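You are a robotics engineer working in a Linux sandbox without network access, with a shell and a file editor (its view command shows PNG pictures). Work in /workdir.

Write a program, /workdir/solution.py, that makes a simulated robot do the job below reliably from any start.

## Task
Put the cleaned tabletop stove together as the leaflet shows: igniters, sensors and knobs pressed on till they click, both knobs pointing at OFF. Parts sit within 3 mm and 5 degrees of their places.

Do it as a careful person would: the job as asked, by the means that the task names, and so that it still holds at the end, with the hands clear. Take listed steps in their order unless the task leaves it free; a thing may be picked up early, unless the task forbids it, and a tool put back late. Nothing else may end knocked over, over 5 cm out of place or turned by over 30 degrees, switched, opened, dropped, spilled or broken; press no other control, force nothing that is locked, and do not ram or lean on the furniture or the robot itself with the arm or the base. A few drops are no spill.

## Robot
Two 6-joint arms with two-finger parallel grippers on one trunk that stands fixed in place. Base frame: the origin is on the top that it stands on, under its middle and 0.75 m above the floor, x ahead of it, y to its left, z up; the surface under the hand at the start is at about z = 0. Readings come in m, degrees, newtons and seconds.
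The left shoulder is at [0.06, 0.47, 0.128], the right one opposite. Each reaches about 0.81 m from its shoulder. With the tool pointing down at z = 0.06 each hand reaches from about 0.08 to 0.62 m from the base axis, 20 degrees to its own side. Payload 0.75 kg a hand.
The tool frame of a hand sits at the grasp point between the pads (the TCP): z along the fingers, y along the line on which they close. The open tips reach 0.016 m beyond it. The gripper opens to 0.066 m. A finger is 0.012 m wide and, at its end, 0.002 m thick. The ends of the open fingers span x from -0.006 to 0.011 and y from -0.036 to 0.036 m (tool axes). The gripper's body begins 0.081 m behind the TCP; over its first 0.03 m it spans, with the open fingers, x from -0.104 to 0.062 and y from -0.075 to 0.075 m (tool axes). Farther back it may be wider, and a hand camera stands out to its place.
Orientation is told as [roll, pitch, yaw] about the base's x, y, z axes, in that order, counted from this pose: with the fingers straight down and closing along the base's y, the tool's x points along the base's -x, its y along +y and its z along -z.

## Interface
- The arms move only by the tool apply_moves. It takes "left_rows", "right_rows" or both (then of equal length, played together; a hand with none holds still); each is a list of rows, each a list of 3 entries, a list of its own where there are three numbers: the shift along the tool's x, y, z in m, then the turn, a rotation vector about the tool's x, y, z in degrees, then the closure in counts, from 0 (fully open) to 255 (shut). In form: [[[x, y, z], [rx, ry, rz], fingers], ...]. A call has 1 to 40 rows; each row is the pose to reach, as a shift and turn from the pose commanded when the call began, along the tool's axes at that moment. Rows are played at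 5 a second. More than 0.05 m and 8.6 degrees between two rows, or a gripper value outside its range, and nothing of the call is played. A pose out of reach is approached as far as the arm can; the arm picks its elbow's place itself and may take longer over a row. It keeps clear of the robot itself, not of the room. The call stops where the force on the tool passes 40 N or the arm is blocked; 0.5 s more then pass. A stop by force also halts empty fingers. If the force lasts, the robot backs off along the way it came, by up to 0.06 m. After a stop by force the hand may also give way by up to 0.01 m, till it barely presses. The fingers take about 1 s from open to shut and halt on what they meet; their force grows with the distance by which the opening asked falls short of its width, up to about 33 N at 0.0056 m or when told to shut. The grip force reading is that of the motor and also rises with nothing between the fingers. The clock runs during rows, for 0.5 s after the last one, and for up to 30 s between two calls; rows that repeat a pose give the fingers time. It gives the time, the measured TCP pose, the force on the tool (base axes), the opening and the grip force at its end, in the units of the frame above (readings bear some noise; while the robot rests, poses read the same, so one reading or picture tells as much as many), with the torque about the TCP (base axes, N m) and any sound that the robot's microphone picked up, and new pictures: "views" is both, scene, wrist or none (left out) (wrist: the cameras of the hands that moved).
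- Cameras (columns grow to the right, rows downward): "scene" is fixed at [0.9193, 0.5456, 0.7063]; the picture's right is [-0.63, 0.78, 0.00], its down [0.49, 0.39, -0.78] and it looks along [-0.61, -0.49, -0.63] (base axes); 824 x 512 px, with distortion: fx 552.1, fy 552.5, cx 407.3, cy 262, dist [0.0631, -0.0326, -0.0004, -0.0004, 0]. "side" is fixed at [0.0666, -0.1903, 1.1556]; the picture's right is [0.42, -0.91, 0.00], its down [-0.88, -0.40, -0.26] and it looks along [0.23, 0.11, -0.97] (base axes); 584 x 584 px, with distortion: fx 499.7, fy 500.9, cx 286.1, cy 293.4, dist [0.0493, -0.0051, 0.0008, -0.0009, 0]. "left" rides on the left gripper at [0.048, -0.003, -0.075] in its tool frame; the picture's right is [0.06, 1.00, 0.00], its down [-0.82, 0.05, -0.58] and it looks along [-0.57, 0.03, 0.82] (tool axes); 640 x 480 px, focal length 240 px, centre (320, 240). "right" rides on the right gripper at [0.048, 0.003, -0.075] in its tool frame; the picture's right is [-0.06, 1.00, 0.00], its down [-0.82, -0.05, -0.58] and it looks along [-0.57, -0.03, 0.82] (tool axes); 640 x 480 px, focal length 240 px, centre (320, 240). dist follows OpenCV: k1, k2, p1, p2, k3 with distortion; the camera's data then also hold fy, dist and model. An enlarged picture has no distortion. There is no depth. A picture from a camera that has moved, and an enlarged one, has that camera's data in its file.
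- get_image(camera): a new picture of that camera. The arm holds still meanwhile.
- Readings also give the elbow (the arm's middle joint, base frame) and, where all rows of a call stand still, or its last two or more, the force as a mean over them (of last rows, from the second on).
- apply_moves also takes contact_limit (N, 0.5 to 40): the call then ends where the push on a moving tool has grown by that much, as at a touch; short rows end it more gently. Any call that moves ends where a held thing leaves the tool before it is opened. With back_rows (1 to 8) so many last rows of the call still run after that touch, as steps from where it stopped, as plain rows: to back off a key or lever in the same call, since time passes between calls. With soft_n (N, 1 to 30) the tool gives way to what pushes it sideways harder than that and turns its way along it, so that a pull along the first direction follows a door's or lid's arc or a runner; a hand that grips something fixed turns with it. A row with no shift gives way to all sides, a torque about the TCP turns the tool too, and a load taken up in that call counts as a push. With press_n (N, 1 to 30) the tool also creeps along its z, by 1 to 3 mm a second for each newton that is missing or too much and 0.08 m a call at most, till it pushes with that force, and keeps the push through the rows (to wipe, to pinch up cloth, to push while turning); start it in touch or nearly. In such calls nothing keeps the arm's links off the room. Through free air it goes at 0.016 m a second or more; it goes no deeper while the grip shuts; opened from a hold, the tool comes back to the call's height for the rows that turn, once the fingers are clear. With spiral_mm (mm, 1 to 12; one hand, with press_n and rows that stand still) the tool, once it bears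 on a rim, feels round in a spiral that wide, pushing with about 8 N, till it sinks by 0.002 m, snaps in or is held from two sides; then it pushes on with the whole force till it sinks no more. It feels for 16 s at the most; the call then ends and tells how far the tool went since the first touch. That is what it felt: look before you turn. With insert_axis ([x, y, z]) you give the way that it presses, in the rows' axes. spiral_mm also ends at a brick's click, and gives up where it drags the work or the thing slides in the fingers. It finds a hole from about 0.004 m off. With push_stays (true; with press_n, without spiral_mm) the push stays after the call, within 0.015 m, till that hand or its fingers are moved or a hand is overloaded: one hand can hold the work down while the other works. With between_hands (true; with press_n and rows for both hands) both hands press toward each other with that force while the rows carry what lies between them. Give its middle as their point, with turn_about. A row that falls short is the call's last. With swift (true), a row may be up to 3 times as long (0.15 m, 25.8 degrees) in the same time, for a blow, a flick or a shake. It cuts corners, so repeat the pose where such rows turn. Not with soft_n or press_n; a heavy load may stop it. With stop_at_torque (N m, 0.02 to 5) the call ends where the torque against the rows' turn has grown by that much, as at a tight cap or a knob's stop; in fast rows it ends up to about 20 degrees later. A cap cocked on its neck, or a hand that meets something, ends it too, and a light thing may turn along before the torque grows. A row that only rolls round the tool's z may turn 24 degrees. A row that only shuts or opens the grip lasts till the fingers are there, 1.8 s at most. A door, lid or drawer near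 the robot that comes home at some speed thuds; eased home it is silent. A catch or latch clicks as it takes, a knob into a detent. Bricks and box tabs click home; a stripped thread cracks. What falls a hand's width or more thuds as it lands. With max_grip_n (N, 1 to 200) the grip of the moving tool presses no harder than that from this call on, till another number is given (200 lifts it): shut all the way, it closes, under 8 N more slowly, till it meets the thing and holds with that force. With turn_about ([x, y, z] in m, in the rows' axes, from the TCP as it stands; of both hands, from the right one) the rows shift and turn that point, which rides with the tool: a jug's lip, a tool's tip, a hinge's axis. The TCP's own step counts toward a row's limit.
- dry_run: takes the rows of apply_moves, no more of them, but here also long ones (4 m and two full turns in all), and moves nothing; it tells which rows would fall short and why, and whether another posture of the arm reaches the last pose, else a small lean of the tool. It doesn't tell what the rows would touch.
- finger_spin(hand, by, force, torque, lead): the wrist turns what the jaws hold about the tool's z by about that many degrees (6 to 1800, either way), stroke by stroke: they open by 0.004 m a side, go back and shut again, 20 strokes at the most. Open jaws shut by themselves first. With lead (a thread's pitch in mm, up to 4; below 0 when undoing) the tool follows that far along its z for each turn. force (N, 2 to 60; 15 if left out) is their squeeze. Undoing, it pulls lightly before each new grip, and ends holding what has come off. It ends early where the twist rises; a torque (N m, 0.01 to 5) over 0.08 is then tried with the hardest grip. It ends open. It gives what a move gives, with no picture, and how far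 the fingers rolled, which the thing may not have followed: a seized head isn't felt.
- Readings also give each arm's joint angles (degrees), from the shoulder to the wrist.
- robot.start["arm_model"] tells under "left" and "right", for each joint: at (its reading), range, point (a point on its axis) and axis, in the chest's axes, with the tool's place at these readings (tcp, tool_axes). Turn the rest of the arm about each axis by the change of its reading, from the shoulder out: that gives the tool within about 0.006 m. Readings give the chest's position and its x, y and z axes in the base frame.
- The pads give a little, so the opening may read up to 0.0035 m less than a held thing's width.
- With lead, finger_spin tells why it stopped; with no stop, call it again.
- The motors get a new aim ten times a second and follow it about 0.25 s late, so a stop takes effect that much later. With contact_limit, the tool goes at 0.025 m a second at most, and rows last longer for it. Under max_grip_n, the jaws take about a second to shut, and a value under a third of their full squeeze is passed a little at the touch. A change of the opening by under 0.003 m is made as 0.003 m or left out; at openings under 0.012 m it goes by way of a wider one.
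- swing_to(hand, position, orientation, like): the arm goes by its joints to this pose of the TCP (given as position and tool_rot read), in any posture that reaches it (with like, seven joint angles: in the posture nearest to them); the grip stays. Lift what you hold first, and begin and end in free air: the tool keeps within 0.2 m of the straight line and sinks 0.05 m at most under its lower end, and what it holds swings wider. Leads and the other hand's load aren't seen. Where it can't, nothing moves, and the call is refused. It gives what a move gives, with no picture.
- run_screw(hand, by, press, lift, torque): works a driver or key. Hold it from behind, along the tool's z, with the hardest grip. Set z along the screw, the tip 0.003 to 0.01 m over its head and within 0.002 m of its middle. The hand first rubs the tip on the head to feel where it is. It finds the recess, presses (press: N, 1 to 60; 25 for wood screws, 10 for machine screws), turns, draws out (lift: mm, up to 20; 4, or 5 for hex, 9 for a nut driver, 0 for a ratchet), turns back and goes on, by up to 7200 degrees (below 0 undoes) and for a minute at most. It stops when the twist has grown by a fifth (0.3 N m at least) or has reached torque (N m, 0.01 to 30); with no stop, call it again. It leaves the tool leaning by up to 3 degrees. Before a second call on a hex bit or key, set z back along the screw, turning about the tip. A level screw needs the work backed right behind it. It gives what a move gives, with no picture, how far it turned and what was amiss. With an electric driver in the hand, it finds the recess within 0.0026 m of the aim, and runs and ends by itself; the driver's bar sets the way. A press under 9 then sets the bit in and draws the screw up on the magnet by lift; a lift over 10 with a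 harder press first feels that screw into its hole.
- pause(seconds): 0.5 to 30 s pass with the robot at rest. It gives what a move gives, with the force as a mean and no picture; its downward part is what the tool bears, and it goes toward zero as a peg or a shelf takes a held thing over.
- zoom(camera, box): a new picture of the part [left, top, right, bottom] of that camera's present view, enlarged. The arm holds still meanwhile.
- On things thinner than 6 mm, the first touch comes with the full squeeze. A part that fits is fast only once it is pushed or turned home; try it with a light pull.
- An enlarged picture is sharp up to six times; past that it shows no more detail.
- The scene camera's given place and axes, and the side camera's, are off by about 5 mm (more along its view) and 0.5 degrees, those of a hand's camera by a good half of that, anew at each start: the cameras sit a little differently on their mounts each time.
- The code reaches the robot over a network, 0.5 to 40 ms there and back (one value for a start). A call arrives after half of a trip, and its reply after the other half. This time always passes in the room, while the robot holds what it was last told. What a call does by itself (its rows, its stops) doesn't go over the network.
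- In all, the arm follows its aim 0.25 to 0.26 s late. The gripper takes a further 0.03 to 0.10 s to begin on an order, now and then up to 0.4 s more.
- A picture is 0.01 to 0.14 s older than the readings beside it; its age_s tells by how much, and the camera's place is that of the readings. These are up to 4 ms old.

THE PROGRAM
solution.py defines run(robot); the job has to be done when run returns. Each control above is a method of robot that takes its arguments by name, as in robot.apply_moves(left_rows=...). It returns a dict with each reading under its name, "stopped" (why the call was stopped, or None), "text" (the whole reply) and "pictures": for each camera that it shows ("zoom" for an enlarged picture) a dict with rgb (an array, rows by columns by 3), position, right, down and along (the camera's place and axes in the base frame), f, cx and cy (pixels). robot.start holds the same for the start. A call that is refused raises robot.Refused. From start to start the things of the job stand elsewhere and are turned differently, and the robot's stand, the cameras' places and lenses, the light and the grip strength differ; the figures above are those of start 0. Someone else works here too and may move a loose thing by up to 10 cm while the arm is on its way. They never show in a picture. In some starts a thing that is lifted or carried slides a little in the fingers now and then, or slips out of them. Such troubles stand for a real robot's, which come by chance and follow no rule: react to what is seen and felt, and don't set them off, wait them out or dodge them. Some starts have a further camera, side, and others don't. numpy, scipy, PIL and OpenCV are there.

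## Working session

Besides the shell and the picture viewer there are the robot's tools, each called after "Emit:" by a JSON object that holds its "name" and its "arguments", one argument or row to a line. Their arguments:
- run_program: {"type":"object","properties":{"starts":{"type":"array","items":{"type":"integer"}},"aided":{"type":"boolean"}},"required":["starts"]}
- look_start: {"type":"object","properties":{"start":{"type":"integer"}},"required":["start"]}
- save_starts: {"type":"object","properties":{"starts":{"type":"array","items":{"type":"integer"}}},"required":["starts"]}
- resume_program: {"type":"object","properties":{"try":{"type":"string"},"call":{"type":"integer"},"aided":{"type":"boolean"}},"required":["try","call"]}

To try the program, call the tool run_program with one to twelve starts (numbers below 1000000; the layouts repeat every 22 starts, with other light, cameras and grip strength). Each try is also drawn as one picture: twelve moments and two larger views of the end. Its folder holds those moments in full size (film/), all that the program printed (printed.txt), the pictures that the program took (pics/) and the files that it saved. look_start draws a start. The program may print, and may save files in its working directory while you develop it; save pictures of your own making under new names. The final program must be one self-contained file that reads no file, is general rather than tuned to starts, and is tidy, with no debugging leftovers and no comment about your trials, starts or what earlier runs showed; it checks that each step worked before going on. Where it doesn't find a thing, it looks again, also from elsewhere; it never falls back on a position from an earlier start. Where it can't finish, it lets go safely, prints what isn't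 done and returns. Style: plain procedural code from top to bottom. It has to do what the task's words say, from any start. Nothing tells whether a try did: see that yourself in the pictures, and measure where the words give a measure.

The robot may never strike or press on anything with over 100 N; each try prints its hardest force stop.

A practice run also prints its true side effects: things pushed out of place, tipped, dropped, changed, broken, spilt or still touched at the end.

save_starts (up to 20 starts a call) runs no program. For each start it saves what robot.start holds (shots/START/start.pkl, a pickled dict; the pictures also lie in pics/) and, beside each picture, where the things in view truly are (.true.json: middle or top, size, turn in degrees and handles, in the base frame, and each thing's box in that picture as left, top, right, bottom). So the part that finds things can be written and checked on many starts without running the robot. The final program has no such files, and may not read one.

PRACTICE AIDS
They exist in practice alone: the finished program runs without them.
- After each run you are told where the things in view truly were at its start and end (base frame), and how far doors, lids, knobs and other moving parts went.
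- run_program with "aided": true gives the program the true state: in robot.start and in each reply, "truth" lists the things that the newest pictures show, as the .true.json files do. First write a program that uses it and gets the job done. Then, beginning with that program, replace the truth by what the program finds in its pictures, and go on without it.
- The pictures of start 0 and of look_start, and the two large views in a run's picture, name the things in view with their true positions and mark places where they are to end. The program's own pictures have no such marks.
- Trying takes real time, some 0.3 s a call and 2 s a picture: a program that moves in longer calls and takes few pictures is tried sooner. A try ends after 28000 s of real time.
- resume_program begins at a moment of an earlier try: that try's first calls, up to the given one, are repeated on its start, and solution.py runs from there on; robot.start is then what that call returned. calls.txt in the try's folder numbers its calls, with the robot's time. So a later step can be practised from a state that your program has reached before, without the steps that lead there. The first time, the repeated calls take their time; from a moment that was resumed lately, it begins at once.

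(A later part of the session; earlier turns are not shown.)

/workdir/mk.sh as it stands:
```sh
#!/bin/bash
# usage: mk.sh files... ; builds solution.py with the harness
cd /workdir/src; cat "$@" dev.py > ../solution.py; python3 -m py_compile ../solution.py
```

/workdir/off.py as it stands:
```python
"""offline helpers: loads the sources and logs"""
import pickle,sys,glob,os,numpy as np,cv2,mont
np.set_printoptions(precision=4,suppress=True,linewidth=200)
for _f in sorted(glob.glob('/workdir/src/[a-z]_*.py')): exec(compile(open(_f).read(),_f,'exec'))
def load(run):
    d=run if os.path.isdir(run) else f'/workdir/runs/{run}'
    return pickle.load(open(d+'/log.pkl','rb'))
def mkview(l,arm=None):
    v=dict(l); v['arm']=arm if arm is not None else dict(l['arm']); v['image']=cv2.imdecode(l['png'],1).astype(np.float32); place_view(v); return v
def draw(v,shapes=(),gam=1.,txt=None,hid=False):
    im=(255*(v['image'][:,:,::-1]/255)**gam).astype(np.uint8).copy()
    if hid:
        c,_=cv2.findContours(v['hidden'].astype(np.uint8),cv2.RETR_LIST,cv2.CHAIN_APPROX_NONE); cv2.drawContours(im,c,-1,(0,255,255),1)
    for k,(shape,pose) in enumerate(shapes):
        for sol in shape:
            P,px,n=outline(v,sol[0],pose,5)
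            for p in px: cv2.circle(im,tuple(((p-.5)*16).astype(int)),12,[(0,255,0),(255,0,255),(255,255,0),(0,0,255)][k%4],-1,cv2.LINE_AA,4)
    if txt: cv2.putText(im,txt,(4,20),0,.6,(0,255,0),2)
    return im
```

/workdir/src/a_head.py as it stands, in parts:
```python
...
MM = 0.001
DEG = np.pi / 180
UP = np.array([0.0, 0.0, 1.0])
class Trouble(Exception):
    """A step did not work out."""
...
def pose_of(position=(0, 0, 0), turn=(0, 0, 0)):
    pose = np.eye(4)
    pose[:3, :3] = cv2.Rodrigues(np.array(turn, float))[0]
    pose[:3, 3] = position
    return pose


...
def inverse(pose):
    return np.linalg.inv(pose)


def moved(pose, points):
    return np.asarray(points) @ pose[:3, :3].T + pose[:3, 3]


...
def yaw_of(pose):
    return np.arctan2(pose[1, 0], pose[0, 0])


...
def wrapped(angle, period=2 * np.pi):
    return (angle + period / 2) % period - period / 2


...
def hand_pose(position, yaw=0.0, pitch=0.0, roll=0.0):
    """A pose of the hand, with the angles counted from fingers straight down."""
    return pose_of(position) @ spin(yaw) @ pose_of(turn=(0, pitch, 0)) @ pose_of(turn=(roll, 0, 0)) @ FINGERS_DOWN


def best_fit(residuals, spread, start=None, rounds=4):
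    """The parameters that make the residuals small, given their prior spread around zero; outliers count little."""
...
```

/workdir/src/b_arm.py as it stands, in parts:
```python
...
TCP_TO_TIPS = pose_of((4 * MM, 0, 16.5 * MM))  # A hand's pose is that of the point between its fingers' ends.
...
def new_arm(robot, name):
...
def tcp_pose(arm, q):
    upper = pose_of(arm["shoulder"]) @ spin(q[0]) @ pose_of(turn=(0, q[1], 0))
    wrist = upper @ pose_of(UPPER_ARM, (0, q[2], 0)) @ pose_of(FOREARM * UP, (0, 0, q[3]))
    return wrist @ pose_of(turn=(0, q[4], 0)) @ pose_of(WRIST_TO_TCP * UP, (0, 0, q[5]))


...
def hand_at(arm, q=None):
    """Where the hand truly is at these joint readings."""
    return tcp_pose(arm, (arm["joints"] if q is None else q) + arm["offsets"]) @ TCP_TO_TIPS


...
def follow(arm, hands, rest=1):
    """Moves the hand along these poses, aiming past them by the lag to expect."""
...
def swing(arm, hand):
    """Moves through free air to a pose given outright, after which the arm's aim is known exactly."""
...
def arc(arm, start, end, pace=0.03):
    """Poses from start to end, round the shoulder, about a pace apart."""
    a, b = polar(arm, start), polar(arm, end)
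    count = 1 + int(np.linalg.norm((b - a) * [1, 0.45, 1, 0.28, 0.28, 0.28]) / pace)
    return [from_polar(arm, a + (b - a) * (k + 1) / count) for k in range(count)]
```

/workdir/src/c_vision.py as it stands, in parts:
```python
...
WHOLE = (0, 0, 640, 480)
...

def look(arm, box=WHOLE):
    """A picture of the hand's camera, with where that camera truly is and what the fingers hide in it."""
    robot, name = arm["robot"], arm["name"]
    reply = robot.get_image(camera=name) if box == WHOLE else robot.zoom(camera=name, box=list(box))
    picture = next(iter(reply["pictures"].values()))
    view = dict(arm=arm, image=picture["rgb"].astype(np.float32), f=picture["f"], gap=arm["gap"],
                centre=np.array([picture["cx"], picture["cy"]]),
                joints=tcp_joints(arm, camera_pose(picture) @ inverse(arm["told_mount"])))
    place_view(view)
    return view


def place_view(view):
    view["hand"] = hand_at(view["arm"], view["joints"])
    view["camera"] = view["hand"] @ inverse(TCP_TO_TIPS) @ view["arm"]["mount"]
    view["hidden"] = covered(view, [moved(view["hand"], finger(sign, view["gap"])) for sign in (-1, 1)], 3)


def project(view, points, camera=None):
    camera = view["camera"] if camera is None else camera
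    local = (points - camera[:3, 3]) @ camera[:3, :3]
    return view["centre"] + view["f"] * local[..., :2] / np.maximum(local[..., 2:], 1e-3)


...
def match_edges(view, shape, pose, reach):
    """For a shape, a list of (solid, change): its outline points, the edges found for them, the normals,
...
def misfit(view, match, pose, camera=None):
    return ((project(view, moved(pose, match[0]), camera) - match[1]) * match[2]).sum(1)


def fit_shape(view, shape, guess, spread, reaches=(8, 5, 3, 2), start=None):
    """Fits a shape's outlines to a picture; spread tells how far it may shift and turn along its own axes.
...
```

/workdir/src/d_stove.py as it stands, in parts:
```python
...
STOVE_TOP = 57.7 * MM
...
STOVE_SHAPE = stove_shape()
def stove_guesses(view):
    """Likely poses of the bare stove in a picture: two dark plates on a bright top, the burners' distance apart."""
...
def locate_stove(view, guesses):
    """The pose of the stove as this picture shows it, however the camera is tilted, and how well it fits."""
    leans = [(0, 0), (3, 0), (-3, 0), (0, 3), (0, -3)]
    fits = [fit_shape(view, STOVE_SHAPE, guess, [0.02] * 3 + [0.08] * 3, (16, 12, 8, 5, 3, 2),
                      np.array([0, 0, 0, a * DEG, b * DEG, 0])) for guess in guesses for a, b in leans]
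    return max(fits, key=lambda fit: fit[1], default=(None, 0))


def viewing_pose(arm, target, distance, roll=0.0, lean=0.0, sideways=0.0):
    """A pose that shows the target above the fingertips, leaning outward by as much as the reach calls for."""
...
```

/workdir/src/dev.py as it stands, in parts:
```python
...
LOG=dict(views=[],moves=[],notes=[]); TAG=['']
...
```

View /workdir/tmp/b.png

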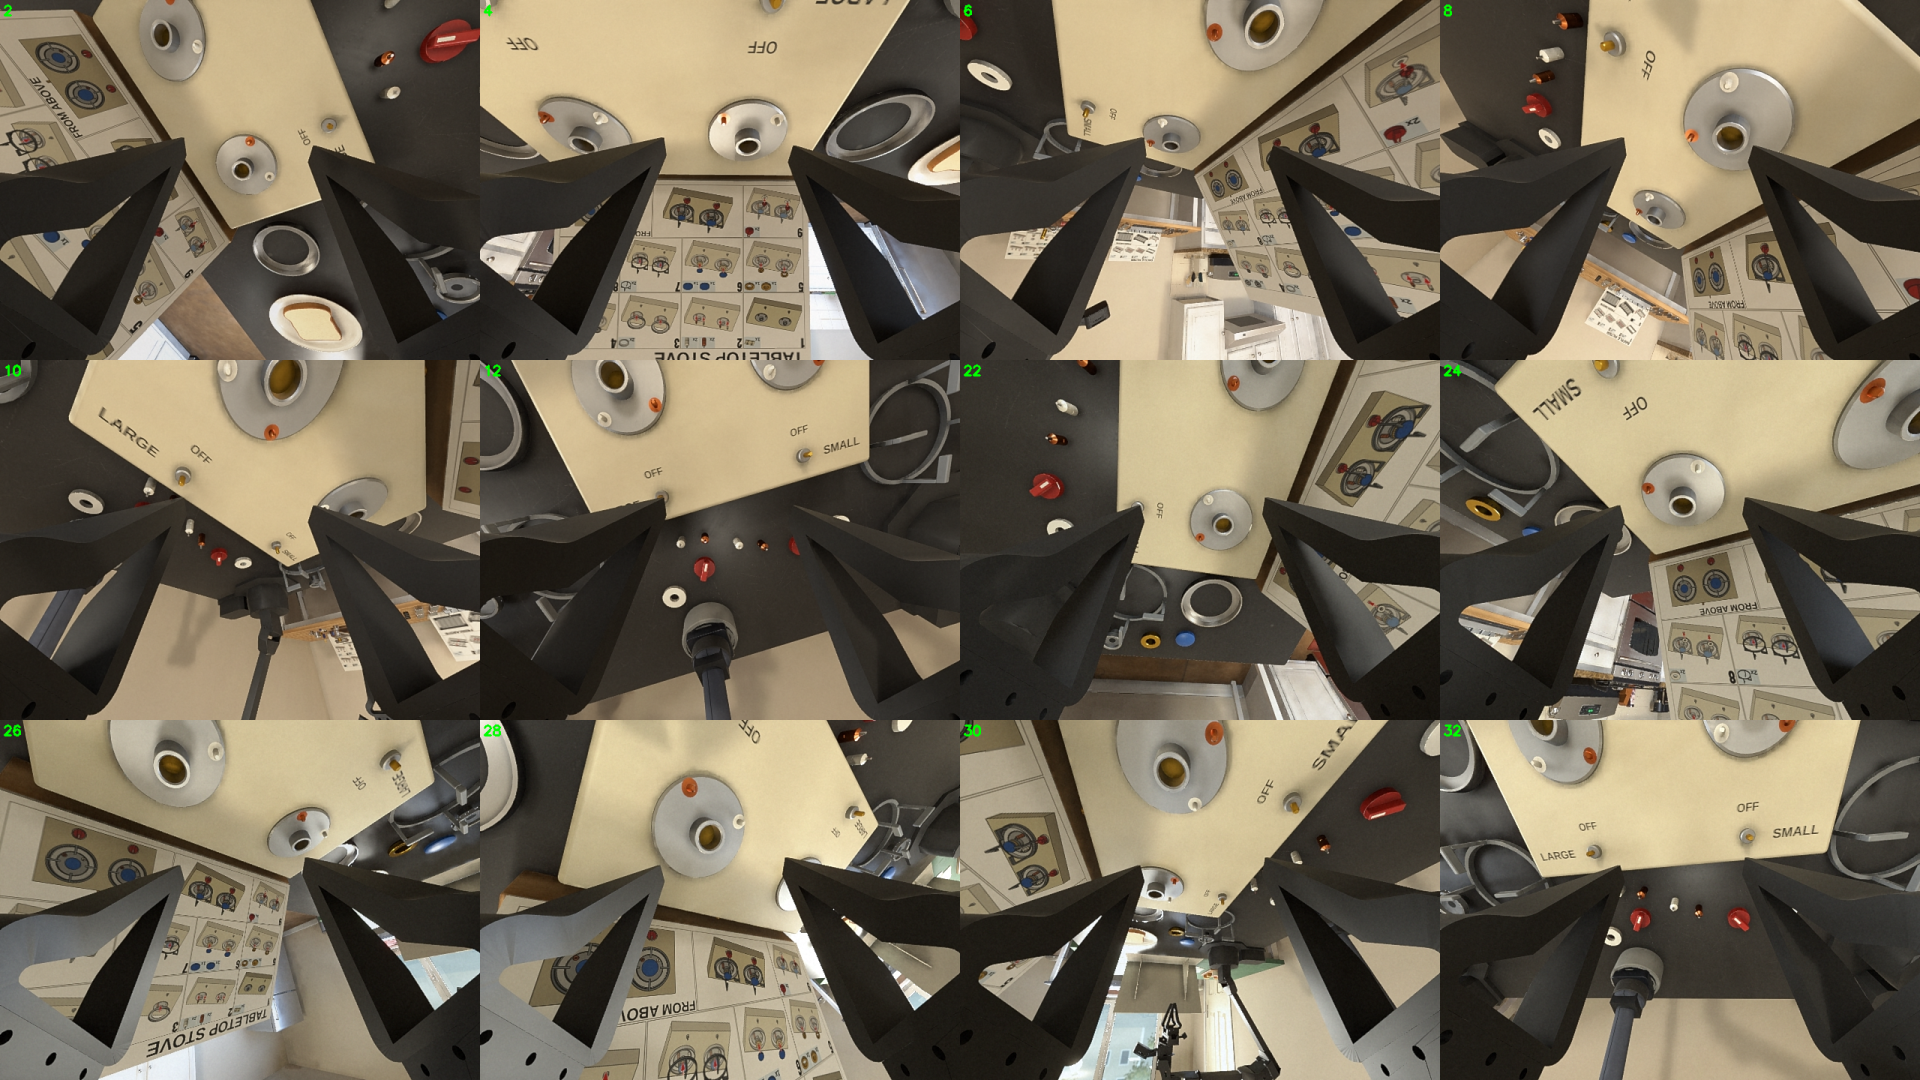

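View /workdir/tmp/a.png

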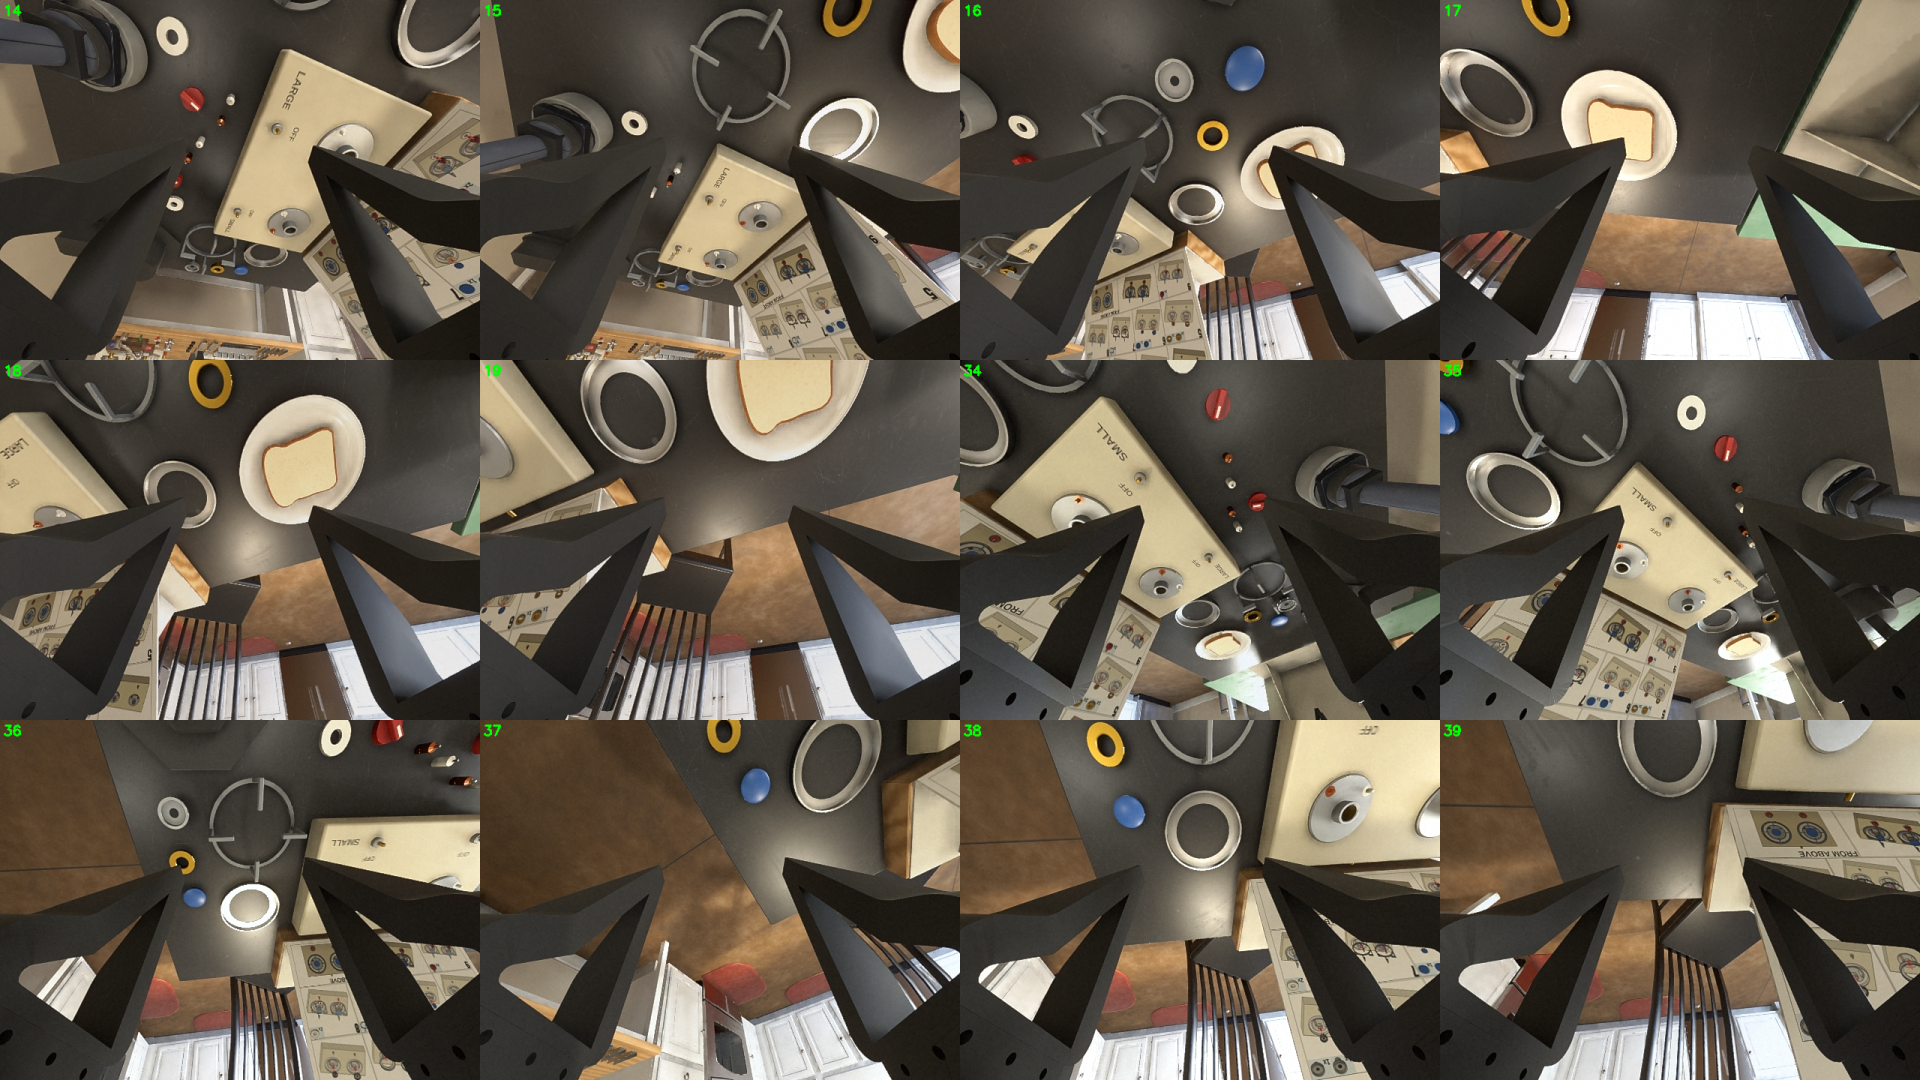

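```bash
cd /workdir && cat > tmp/cal1.py <<'E'
import sys,time; sys.path.insert(0,'/workdir')
from off import *
ARM_SPREAD=np.r_[np.array([0.5,0.5,0.5,2.5,2.5,2.5])*DEG,[3*MM]*3,[0.4*DEG]*3]
def set_cal(arm,x):
    arm['offsets']=x[:6]; arm['mount']=arm['told_mount']@pose_of(x[6:9],x[9:12])
def adjust(arms,views,x,extra=None):
    def res(x):
        for k,a in enumerate(arms): set_cal(a,x[12*k:12*k+12])
        st=pose_of((x[24],x[25],STOVE_TOP+x[26]),(0,0,x[27]))
        return np.concatenate([misfit(v,v['match'],st,tcp_pose(v['arm'],v['joints']+v['arm']['offsets'])@v['arm']['mount'])/SIG for v in views])*1.0
    x=best_fit(res,np.r_[ARM_SPREAD,ARM_SPREAD,1,1,.5*MM,1],x,2); r=res(x)*SIG
    for v in views: place_view(v)
    return x,pose_of((x[24],x[25],STOVE_TOP+x[26]),(0,0,x[27])),r
SIG=1.0
def calib(run,zoom=True,verbose=True):
    L=load(run); arms={}
    for l in L['views']: arms.setdefault(l['arm']['name'],dict(l['arm']))
    A=[arms['left'],arms['right']]
    for a in A: set_cal(a,np.zeros(12))
    x=np.zeros(28); views=[]; stove=None
    for l in L['views']:
        if l['tag'] not in('first','cal') or (l['box']!=WHOLE and not zoom): continue
        t=time.time()
        v=mkview(l,arms[l['arm']['name']])
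        if l['tag']=='first' and l['box']==WHOLE: p,sc=locate_stove(v,stove_guesses(v) if stove is None else [stove])
        else: p,sc=fit_shape(v,STOVE_SHAPE,stove,[.01]*3+[.04]*3,(16,12,8,5,3,2) if l['box']==WHOLE else (4,3,2))
        v['match']=match_edges(v,STOVE_SHAPE,p,2); views.append(v)
        if stove is None: x[24:26]=p[:2,3]
        t1=time.time()
        x,stove,r=adjust(A,views,x)
        if verbose: print(l['arm']['name'],l['box'],'%.2f'%sc,len(v['match'][0]),stove[:3,3],'%.2f'%(yaw_of(stove)/DEG),'med %.3f'%np.median(abs(r)),'t %.1f %.1f'%(t1-t,time.time()-t1))
    for k in (0,1): print(x[12*k:12*k+6]/DEG,x[12*k+6:12*k+9]/MM,x[12*k+9:12*k+12]/DEG)
    print(stove[:3,3],yaw_of(stove)/DEG)
    return L,arms,views,stove
if __name__=='__main__':
    for r in sys.argv[1:]:
        L,arms,views,stove=calib(r)
        calib(r,False,False)
E
python3 tmp/cal1.py 013_start0 013_start16
```

```text
left (0, 0, 640, 480) 0.95 369 [ 0.4271 -0.0532  0.0577] 2.13 med 0.176 t 0.4 0.0
left (160, 0, 480, 240) 0.86 416 [ 0.4278 -0.0527  0.0577] 2.32 med 0.219 t 0.0 0.0
left (0, 0, 640, 480) 0.95 325 [ 0.4308 -0.0582  0.0577] 0.87 med 0.224 t 0.0 0.0
left (160, 0, 480, 240) 0.88 329 [ 0.4324 -0.0568  0.0577] 1.61 med 0.222 t 0.0 0.0
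left (0, 0, 640, 480) 0.87 288 [ 0.4281 -0.0606  0.0577] -0.39 med 0.232 t 0.0 0.0
left (160, 0, 480, 240) 0.87 302 [ 0.4277 -0.0608  0.0579] -0.49 med 0.252 t 0.0 0.0
left (0, 0, 640, 480) 0.93 352 [ 0.4278 -0.0608  0.0575] -0.47 med 0.243 t 0.0 0.0
left (160, 0, 480, 240) 0.87 398 [ 0.4283 -0.0608  0.0573] -0.45 med 0.239 t 0.0 0.0
left (0, 0, 640, 480) 0.91 406 [ 0.4267 -0.0608  0.0581] -0.70 med 0.246 t 0.0 0.0
left (160, 0, 480, 240) 0.75 311 [ 0.4257 -0.0612  0.0581] -0.83 med 0.262 t 0.0 0.1
left (0, 0, 640, 480) 0.89 269 [ 0.4258 -0.0614  0.058 ] -0.81 med 0.255 t 0.0 0.1
left (160, 0, 480, 240) 0.72 206 [ 0.4254 -0.0615  0.0578] -0.85 med 0.257 t 0.0 0.1
left (0, 0, 640, 480) 0.97 206 [ 0.4254 -0.0615  0.0579] -0.84 med 0.255 t 0.0 0.1
left (160, 0, 480, 240) 0.85 181 [ 0.4245 -0.0619  0.0581] -0.92 med 0.264 t 0.0 0.1
right (0, 0, 640, 480) 0.92 328 [ 0.4279 -0.0596  0.0581] -0.56 med 0.258 t 0.1 0.1
right (160, 0, 480, 240) 0.90 459 [ 0.4286 -0.0591  0.0581] -0.48 med 0.257 t 0.0 0.1
right (0, 0, 640, 480) 0.92 304 [ 0.428  -0.0595  0.0581] -0.55 med 0.256 t 0.0 0.1
right (160, 0, 480, 240) 0.83 314 [ 0.4285 -0.0591  0.0581] -0.49 med 0.250 t 0.0 0.1
right (0, 0, 640, 480) 0.89 331 [ 0.4297 -0.0584  0.0577] -0.35 med 0.269 t 0.0 0.1
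right (160, 0, 480, 240) 0.89 344 [ 0.4296 -0.0585  0.0577] -0.35 med 0.268 t 0.0 0.1
right (0, 0, 640, 480) 0.93 364 [ 0.4295 -0.0585  0.0575] -0.37 med 0.270 t 0.0 0.1
right (160, 0, 480, 240) 0.90 405 [ 0.4296 -0.0585  0.0575] -0.36 med 0.270 t 0.0 0.1
right (0, 0, 640, 480) 0.88 367 [ 0.429  -0.059   0.0573] -0.42 med 0.286 t 0.0 0.1
right (160, 0, 480, 240) 0.68 245 [ 0.4288 -0.0591  0.0574] -0.42 med 0.289 t 0.0 0.1
right (0, 0, 640, 480) 0.92 313 [ 0.4291 -0.059   0.0573] -0.39 med 0.295 t 0.0 0.1
right (160, 0, 480, 240) 0.86 286 [ 0.4292 -0.0588  0.0573] -0.39 med 0.301 t 0.0 0.1
right (0, 0, 640, 480) 0.96 279 [ 0.4292 -0.0588  0.0575] -0.39 med 0.314 t 0.0 0.1
right (160, 0, 480, 240) 0.90 301 [ 0.4291 -0.0588  0.0577] -0.40 med 0.320 t 0.0 0.1
[ 0.2192  0.2107 -0.5297 -1.7006 -0.7574  2.4143] [-0.5385  3.0667  6.6273] [-0.433  -0.1006  0.0132]
[ 0.108   0.3205 -0.3368 -1.8157  1.2991  2.7361] [-0.5224 -0.6145  1.6937] [-0.1378 -0.0348  0.0704]
[ 0.4291 -0.0588  0.0577] -0.40010334779725754
[ 0.2317  0.1506 -0.3455 -1.7263 -0.9389  2.413 ] [-0.4945  3.2711  6.9977] [-0.338  -0.099   0.0137]
[ 0.0709  0.4338 -0.3328 -1.8264  1.2797  2.6881] [-0.6815 -0.2145  1.3041] [-0.1236 -0.0069  0.0913]
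[ 0.4293 -0.0591  0.0571] -0.372088585544588
left (0, 0, 640, 480) 0.87 329 [ 0.3844 -0.099   0.0577] 1.88 med 0.204 t 0.3 0.0
left (160, 0, 480, 240) 0.83 427 [ 0.3861 -0.0991  0.0577] 2.03 med 0.271 t 0.0 0.0
left (0, 0, 640, 480) 0.88 352 [ 0.3833 -0.1058  0.0577] 0.39 med 0.257 t 0.0 0.0
left (160, 0, 480, 240) 0.83 376 [ 0.3826 -0.1054  0.0577] 0.25 med 0.276 t 0.0 0.0
left (0, 0, 640, 480) 0.83 272 [ 0.3816 -0.1043  0.0583] 0.29 med 0.276 t 0.0 0.0
left (160, 0, 480, 240) 0.80 316 [ 0.3805 -0.105   0.0585] 0.02 med 0.268 t 0.0 0.0
left (0, 0, 640, 480) 0.88 346 [ 0.381  -0.1049  0.0584] 0.06 med 0.251 t 0.0 0.0
left (160, 0, 480, 240) 0.88 417 [ 0.3814 -0.1048  0.0583] 0.02 med 0.256 t 0.0 0.0
left (0, 0, 640, 480) 0.85 402 [ 0.3811 -0.1047  0.0585] 0.06 med 0.261 t 0.0 0.0
left (160, 0, 480, 240) 0.73 314 [ 0.381  -0.1045  0.0585] 0.06 med 0.275 t 0.0 0.0
left (0, 0, 640, 480) 0.95 326 [ 0.3837 -0.1033  0.0584] 0.28 med 0.270 t 0.0 0.1
left (160, 0, 480, 240) 0.79 257 [ 0.3855 -0.1025  0.0581] 0.39 med 0.265 t 0.0 0.1
left (0, 0, 640, 480) 0.95 262 [ 0.385  -0.1027  0.0582] 0.36 med 0.262 t 0.0 0.1
left (160, 0, 480, 240) 0.86 275 [ 0.3835 -0.1034  0.0584] 0.23 med 0.272 t 0.0 0.1
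right (0, 0, 640, 480) 0.51 261 [ 0.3724 -0.1095  0.0584] -0.87 med 0.284 t 0.1 0.1
right (160, 0, 480, 240) 0.60 338 [ 0.3746 -0.1083  0.0584] -0.65 med 0.289 t 0.0 0.1
right (0, 0, 640, 480) 0.83 280 [ 0.377  -0.107   0.0584] -0.41 med 0.294 t 0.0 0.1
right (160, 0, 480, 240) 0.71 270 [ 0.3779 -0.1065  0.0584] -0.32 med 0.300 t 0.0 0.1
right (0, 0, 640, 480) 0.84 288 [ 0.3808 -0.1049  0.0583] -0.04 med 0.308 t 0.0 0.1
right (160, 0, 480, 240) 0.81 296 [ 0.3805 -0.1051  0.0584] -0.06 med 0.302 t 0.0 0.1
right (0, 0, 640, 480) 0.83 365 [ 0.3794 -0.1057  0.0582] -0.18 med 0.298 t 0.0 0.1
right (160, 0, 480, 240) 0.82 405 [ 0.3795 -0.1057  0.0583] -0.17 med 0.303 t 0.0 0.1
right (0, 0, 640, 480) 0.82 328 [ 0.3801 -0.1053  0.0582] -0.14 med 0.316 t 0.0 0.1
right (160, 0, 480, 240) 0.74 270 [ 0.3802 -0.1052  0.0581] -0.13 med 0.321 t 0.0 0.1
right (0, 0, 640, 480) 0.89 363 [ 0.3802 -0.1052  0.0581] -0.14 med 0.323 t 0.0 0.1
right (160, 0, 480, 240) 0.78 402 [ 0.3803 -0.105   0.0581] -0.18 med 0.340 t 0.0 0.1
right (0, 0, 640, 480) 0.92 261 [ 0.3803 -0.105   0.058 ] -0.19 med 0.341 t 0.0 0.1
right (160, 0, 480, 240) 0.81 229 [ 0.3802 -0.105   0.0581] -0.22 med 0.346 t 0.0 0.1
[-0.1131 -0.1298  0.0986 -0.0627 -1.09    1.8249] [-3.3557 -0.2207  4.9829] [ 0.1655 -0.4093 -0.1708]
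[-2.6988 -0.0923 -0.3474  6.514   0.7692  2.4385] [-0.9757 -0.0229  2.0845] [-0.0192 -0.1928 -0.0418]
[ 0.3802 -0.105   0.0581] -0.21671197008383353
[-0.1636 -0.2063  0.284  -0.057  -1.2236  1.7695] [-3.45   -0.124   5.1454] [ 0.2137 -0.3816 -0.1518]
[-2.6532 -0.1689 -0.14    6.4944  0.6453  2.4457] [-1.2767  0.1381  1.9589] [-0.008  -0.1609 -0.0135]
[ 0.3798 -0.1052  0.0577] -0.2170113414197649
```

```bash
cd /workdir && cat lm.py; for r in 005 006 011 012; do python3 - <<E
import pickle
L=pickle.load(open('runs/${r}_start0/log.pkl','rb'))
print('$r',type(L), len(L))
try:
    print([l['tag'] for l in L if 'tag' in l and ('rgb' in l or 'png' in l or 'pic' in l)][:200])
except Exception as e: print(e)
E
done
```

```text
import sys,pickle,cv2,mont,re
def lm(run,pat,out='tmp/a.png',cols=5,w=400):
    D=pickle.load(open(f'runs/{run}/log.pkl','rb')); ims=[]
    for l in D['log']:
        if re.search(pat,l['tag']):
            im=l['pic']['rgb'][:,:,::-1].copy(); cv2.putText(im,l['tag'],(4,20),0,.7,(0,255,0),2); ims.append(im)
    mont.montage(ims,out,cols,w)
if __name__=='__main__': lm(sys.argv[1],sys.argv[2],sys.argv[3],int(sys.argv[4]),int(sys.argv[5]))
005 <class 'dict'> 3
[]
006 <class 'dict'> 3
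[]
011 <class 'dict'> 3
[]
012 <class 'dict'> 3
[]
```

```bash
cd /workdir && for r in 005 006 011 012; do python3 - <<E
import pickle
L=pickle.load(open('runs/${r}_start0/log.pkl','rb'))
print('$r',[l['tag'] for l in L['log']])
E
done
```

```text
005 ['fix', 'fix', 'fix', 'fix', 'fix', 'fix', 'fix', 'fix', 'fix', 'full', 'zoom', 'full', 'zoom', 'full', 'zoom', 'full', 'zoom', 'full', 'zoom', 'full', 'zoom', 'full', 'zoom', 'full', 'zoom', 'full', 'zoom', 'full', 'zoom', 'full', 'zoom', 'full', 'zoom', 'full', 'zoom', 'full', 'zoom', 'full', 'zoom', 'full', 'zoom', 'full', 'zoom', 'full', 'zoom', 'full', 'zoom', 'full', 'zoom', 'full', 'zoom', 'full', 'zoom', 'full', 'zoom', 'full', 'zoom', 'full', 'zoom', 'full', 'zoom', 'full', 'zoom', 'full', 'zoom', 'full', 'zoom', 'full', 'zoom', 'full', 'zoom', 'full', 'zoom', 'full', 'zoom', 'full', 'zoom', 'full', 'zoom', 'full', 'zoom', 'full', 'zoom', 'full', 'zoom', 'full', 'zoom', 'full', 'zoom']
006 ['fing', 'fingfull', 'fing', 'fingfull', 'fing', 'fingfull', 'fing', 'fingfull', 'fing', 'fingfull', 'fing', 'fingfull', 'fing', 'fingfull', 'push', 'push', 'push', 'fing', 'fingfull', 'fing', 'fingfull', 'fing', 'fingfull', 'fing', 'fingfull', 'fing', 'fingfull', 'fing', 'fingfull', 'fing', 'fingfull', 'look', 'look', 'look', 'look', 'look', 'look']
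011 ['bezel_hover', 'bezel_down', 'bezel_shut', 'bezel_up', 'bezel_upfull', 'bezel_show0_0', 'bezel_show-90_0', 'bezel_show-90_45', 'bezel_show-90_80', 'bezel_back', 'sensor_hover', 'sensor_down', 'sensor_shut', 'sensor_up', 'sensor_upfull', 'sensor_show0_0', 'sensor_show-90_0', 'sensor_show-90_45', 'sensor_show-90_80', 'sensor_back', 'igniter_hover', 'igniter_down', 'igniter_shut', 'igniter_up', 'igniter_upfull', 'igniter_show0_0', 'igniter_show-90_0', 'igniter_show-90_45', 'igniter_show-90_80', 'igniter_back', 'knob_hover', 'knob_down', 'knob_shut', 'knob_up', 'knob_upfull', 'knob_show0_0', 'knob_show-90_0', 'knob_show-90_45', 'knob_show-90_80', 'knob_back', 'drip_hover', 'drip_down', 'drip_shut']
012 ['knob_hover', 'knob_down', 'knob_shut', 'knob_up', 'knob_upfull', 'knob_show0_0', 'knob_show-90_0', 'knob_show-90_45', 'knob_show-90_80', 'knob_back', '', 'drip_hover', 'drip_down', 'drip_shut', 'drip_up', 'drip_upfull', 'drip_show0_0', 'drip_show-90_0', 'drip_show-90_45', 'drip_back', '', 'pan_hover', 'pan_down', 'pan_shut', 'pan_up', 'pan_upfull', 'pan_show0_0', 'pan_show-90_0', 'pan_show-90_45', 'pan_back', '', 'pan2_hover', 'pan2_down', 'pan2_shut', 'pan2_up', 'pan2_upfull', 'pan2_show0_0', 'pan2_show-90_0', 'pan2_show-90_45', 'pan2_back', '']
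```

```bash
cd /workdir && python3 lm.py 011_start0 '(bezel|sensor|igniter)_(hover|down|up$|show-90_80|show-90_45)' tmp/a.png 5 380; python3 lm.py 012_start0 '(knob|drip|pan2)_(hover|down|up$|upfull|show-90_45)' tmp/b.png 5 380
```

```text
(no output)
```

View /workdir/tmp/a.png

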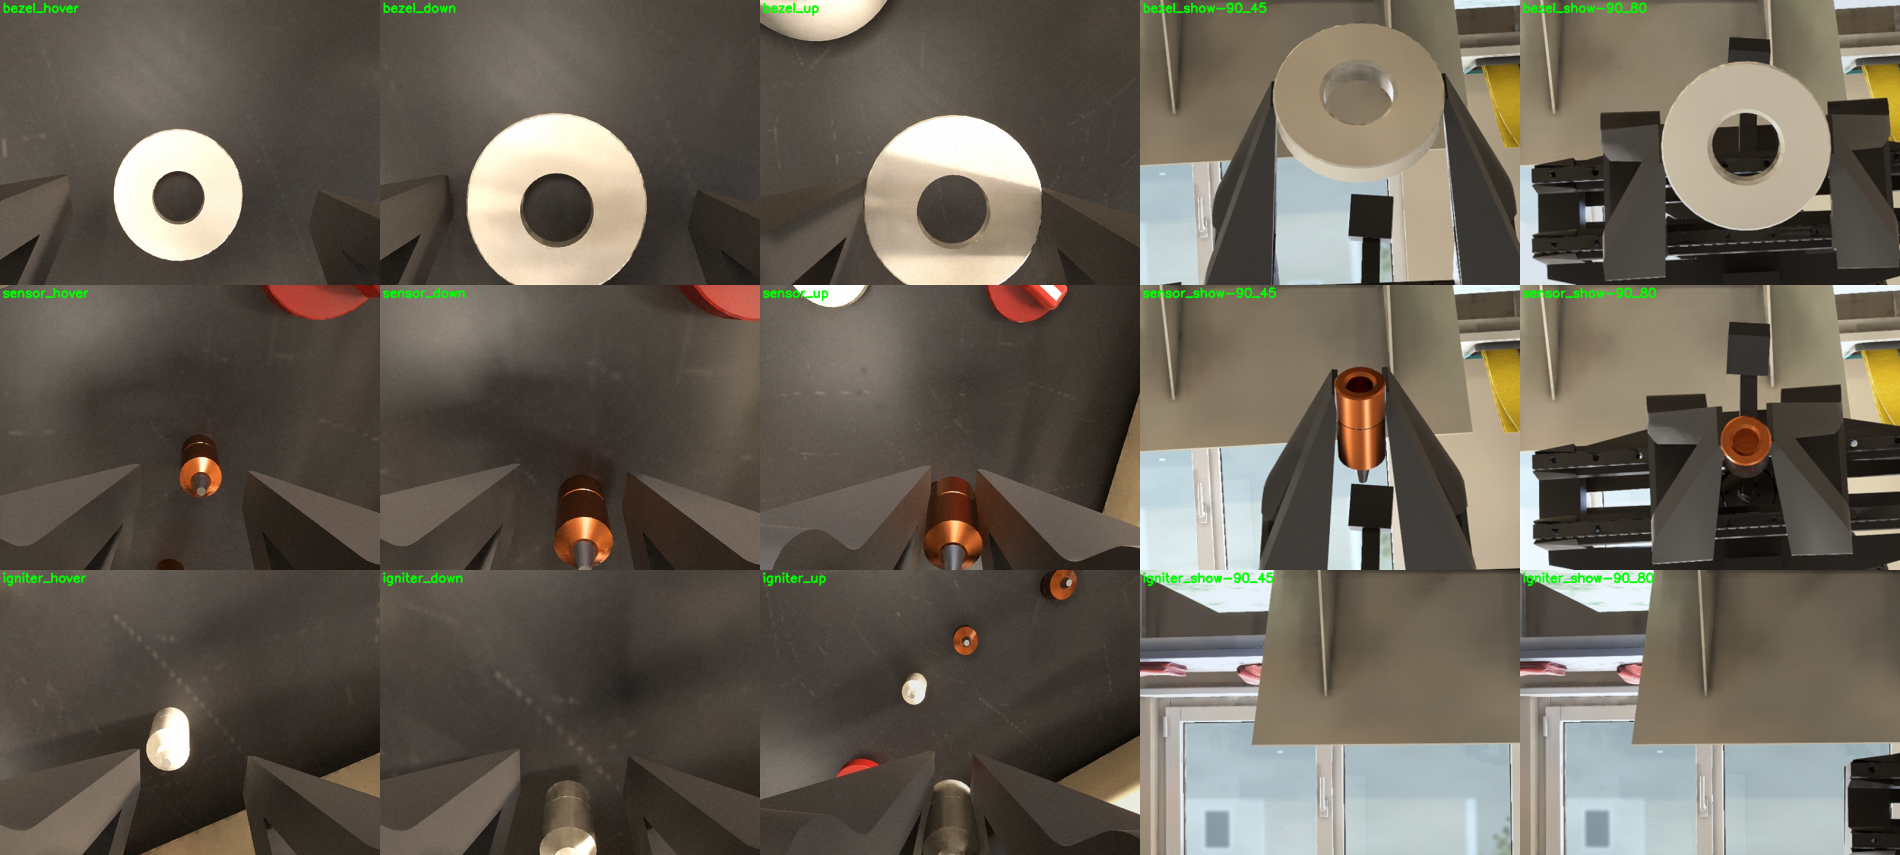

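View /workdir/tmp/b.png

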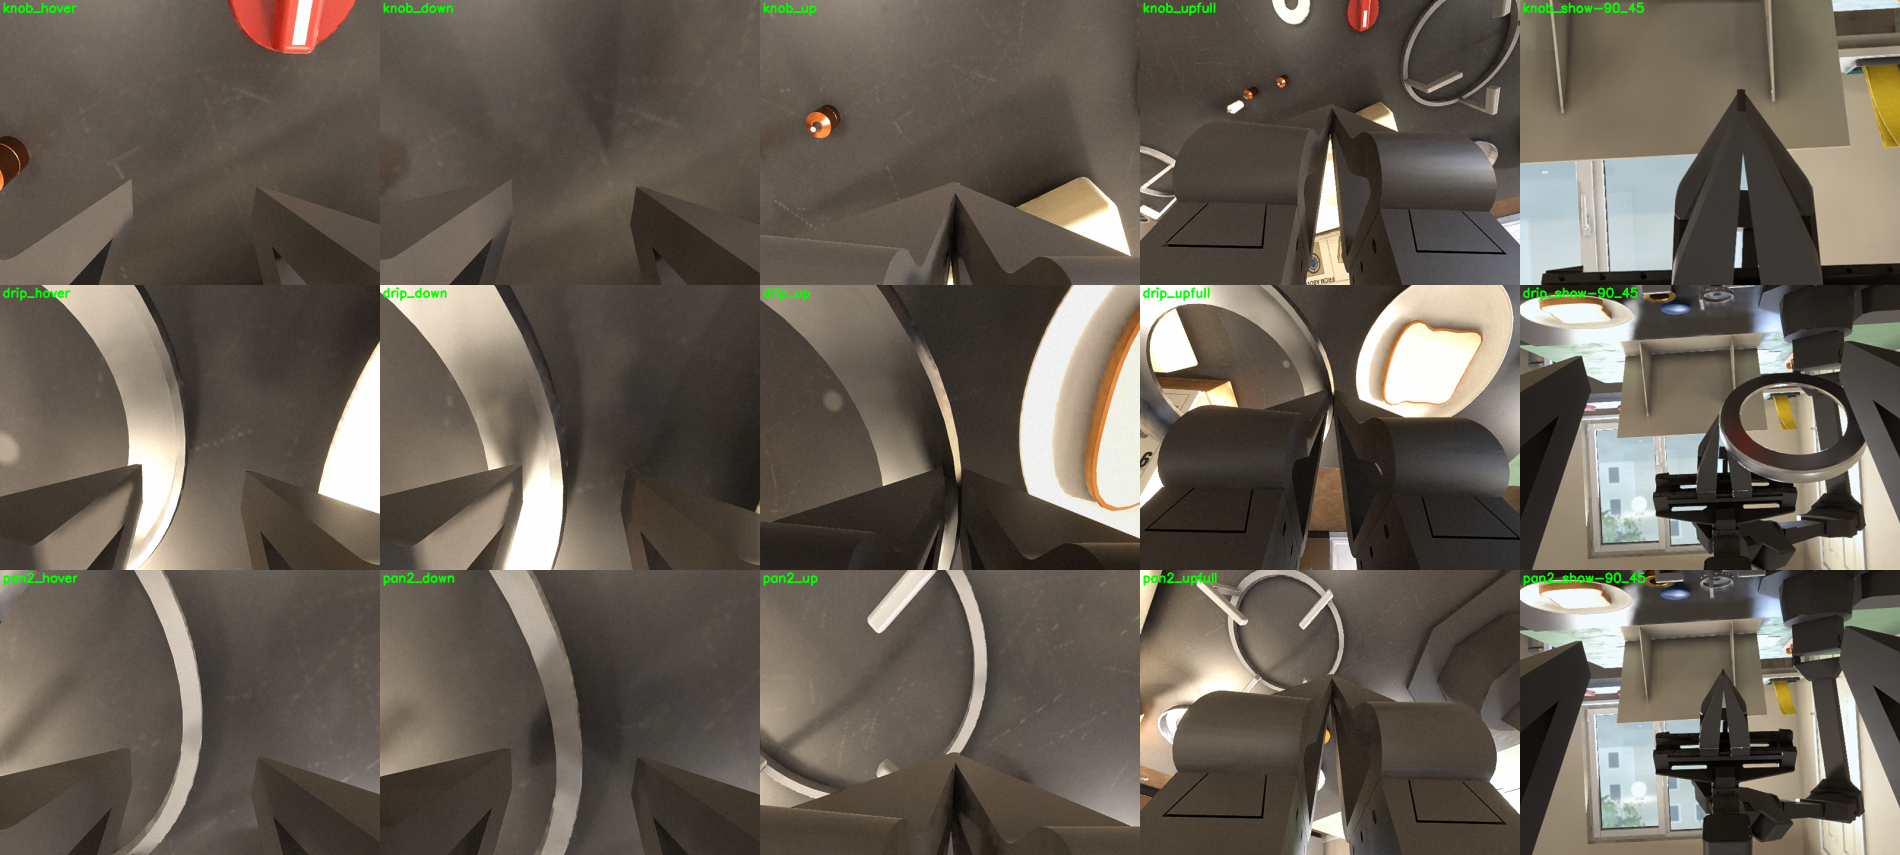

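```bash
cd /workdir && cat > src/e_calibrate.py <<'E'
# ---------------------------------------------------------------- calibration

ARM_SPREAD = np.r_[np.array([2, 1, 1, 4, 3, 3]) * DEG, [4 * MM] * 3, [0.4 * DEG] * 3]
FIRST_LOOKS = ((0.37, -0.08), (0.33, -0.16), (0.43, 0.0), (0.3, 0.0), (0.45, -0.18))
# What to look at on the stove (x, y), from how far, and the hand's roll, lean and sideways lean in degrees.
CALIBRATION_LOOKS = (((-0.05, 0.0), 0.27, 120, 5, 0), ((-0.05, 0.06), 0.2, 60, 5, 20), ((-0.02, 0.03), 0.25, 0, 30, 0),
                     ((-0.05, 0.09), 0.18, 0, 0, -20), ((-0.04, 0.07), 0.22, -70, 5, -15), ((-0.03, 0.03), 0.26, -130, 5, 10))


def adjust_arms(arms, views, values):
    """Fits the joints' offsets, the cameras' mounts and the stove's place to all the views of the stove."""
    def use(x):
        for arm, errors in zip(arms, x[4:].reshape(-1, 12)):
            arm.update(offsets=errors[:6], mount=arm["told_mount"] @ pose_of(errors[6:9], errors[9:]))
        return pose_of(x[:3] + STOVE_TOP * UP, (0, 0, x[3]))

    def residuals(x):
        stove = use(x)
        return np.concatenate([misfit(view, view["match"], stove, camera_at(view["arm"], view["joints"]))
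                               for view in views])

    values = best_fit(residuals, np.r_[1, 1, 0.3 * MM, 1, ARM_SPREAD, ARM_SPREAD], values)
    return values, use(values)


def calibrate(arms):
    """Shows each arm the stove from several sides, corrects its model from that, and returns the stove's pose."""
    views, values, stove = [], np.zeros(28), None
    for arm in arms:
        side = arm["side"]
        for x, y in FIRST_LOOKS:
            view = look_from(arm, viewing_pose(arm, (x, y, STOVE_TOP), 0.35, 40 * DEG * side, 20 * DEG))
            seen, share = locate_stove(view, stove_guesses(view) + [stove] * bool(views))
            if share > 0.65:
                break
        else:
            raise Trouble("the stove was not found")
        for next_look in CALIBRATION_LOOKS + (None,):
            if share > 0.6:
                view["match"] = match_edges(view, STOVE_SHAPE, seen, 2)
                values[:2] = values[:2] if views else seen[:2, 3]
                views.append(view)
                values, stove = adjust_arms(arms, views, values)
            if next_look:
                (x, y), distance, roll, lean, sideways = next_look
                view = look_from(arm, viewing_pose(arm, moved(stove, (x, y * side, 0)), distance,
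                                                   roll * DEG * side, lean * DEG, sideways * DEG * side))
                seen, share = locate_stove(view, [stove])
        if sum(view["arm"] is arm for view in views) < 4:
            raise Trouble("the %s hand's camera could not be calibrated" % arm["name"])
        park(arm)
    return stove
E
python3 - <<'E'
import re
p='/workdir/src/c_vision.py'; s=open(p).read()
s=s.replace('''    view["camera"] = view["hand"] @ inverse(TCP_TO_TIPS) @ view["arm"]["mount"]
''','''    view["camera"] = camera_at(view["arm"], view["joints"])
''')
s=s.replace('''def look(arm, box=WHOLE):''','''def camera_at(arm, q):
    return tcp_pose(arm, q + arm["offsets"]) @ arm["mount"]


def look(arm, box=WHOLE):''')
open(p,'w').write(s)
E
cat > src/exp2.py <<'E'
def park(arm):
    follow(arm,arc(arm,hand_at(arm),hand_pose((.26,.5*arm['side'],.22))))
def look_from(arm,hand):
    follow(arm,arc(arm,hand_at(arm),hand),2)
    return look(arm)
def zoom_on(arm,view,point,k):
    c=project(view,np.array(point)); w,h=640//k,480//k
    x=int(np.clip(c[0]-w/2,0,640-w)); y=int(np.clip(c[1]-h/2,0,480-h))
    return look(arm,(x,y,x+w,y+h))
def run(robot):
    arms=[new_arm(robot,n) for n in('left','right')]
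    for arm in arms: swing(arm,hand_pose((.26,.5*arm['side'],.22)))
    TAG[0]='cal'
    stove=calibrate(arms); LOG['stove']=stove
    print(stove[:3,3],yaw_of(stove)/DEG,[a['offsets']/DEG for a in arms])
    T={}
    for p in robot.start['truth']: T[(p['name'],round(p['centre'][0],3))]=p
    for arm in arms:
        s=arm['side']
        TAG[0]='survey'
        for x,y in ((.2,.02*s-.04),(.3,.2*s-.04),(.3,.35*s-.04),(.33,.48*s-.04)):
            try:
                b=np.arctan2(y-.47*s,x-.06)
                look_from(arm,viewing_pose(arm,(x,y,0),.41,wrapped(-90*DEG*s-b),0))
            except Trouble as e: print(x,y,e)
        done=set()
        for p in T.values():
            c=np.array(p['centre'])
            if (c[1]+.05)*s<0 or p['name'] in done: continue
            done.add(p['name'])
            TAG[0]=p['name']; big=max(p['size'][:2])>.1
            for roll,lean,side in ((0,0,0),(70*s,10,35*s)):
                try:
                    v=look_from(arm,viewing_pose(arm,c,.27 if big else .23,roll*DEG,lean*DEG,side*DEG))
                    zoom_on(arm,v,c,3 if big else 6)
                except Trouble as e: print(p['name'],e)
        park(arm)
E
./mk.sh a_head.py b_arm.py c_vision.py d_stove.py e_calibrate.py exp2.py; python3 -c "
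import pickle;L=pickle.load(open('runs/013_start0/log.pkl','rb'));print(L['truth0'][:2])"
```

```text
[{'name': 'drip ring', 'centre': [0.502, 0.245, 0.008], 'size': [0.132, 0.132, 0.015], 'yaw': -85.0, 'tilt': 0, 'foot_top_z': [0.0, 0.015]}, {'name': 'large burner base', 'centre': [0.244, 0.388, 0.014], 'size': [0.056, 0.056, 0.028], 'yaw': -118.0, 'tilt': 0, 'foot_top_z': [0.0, 0.028]}]
```

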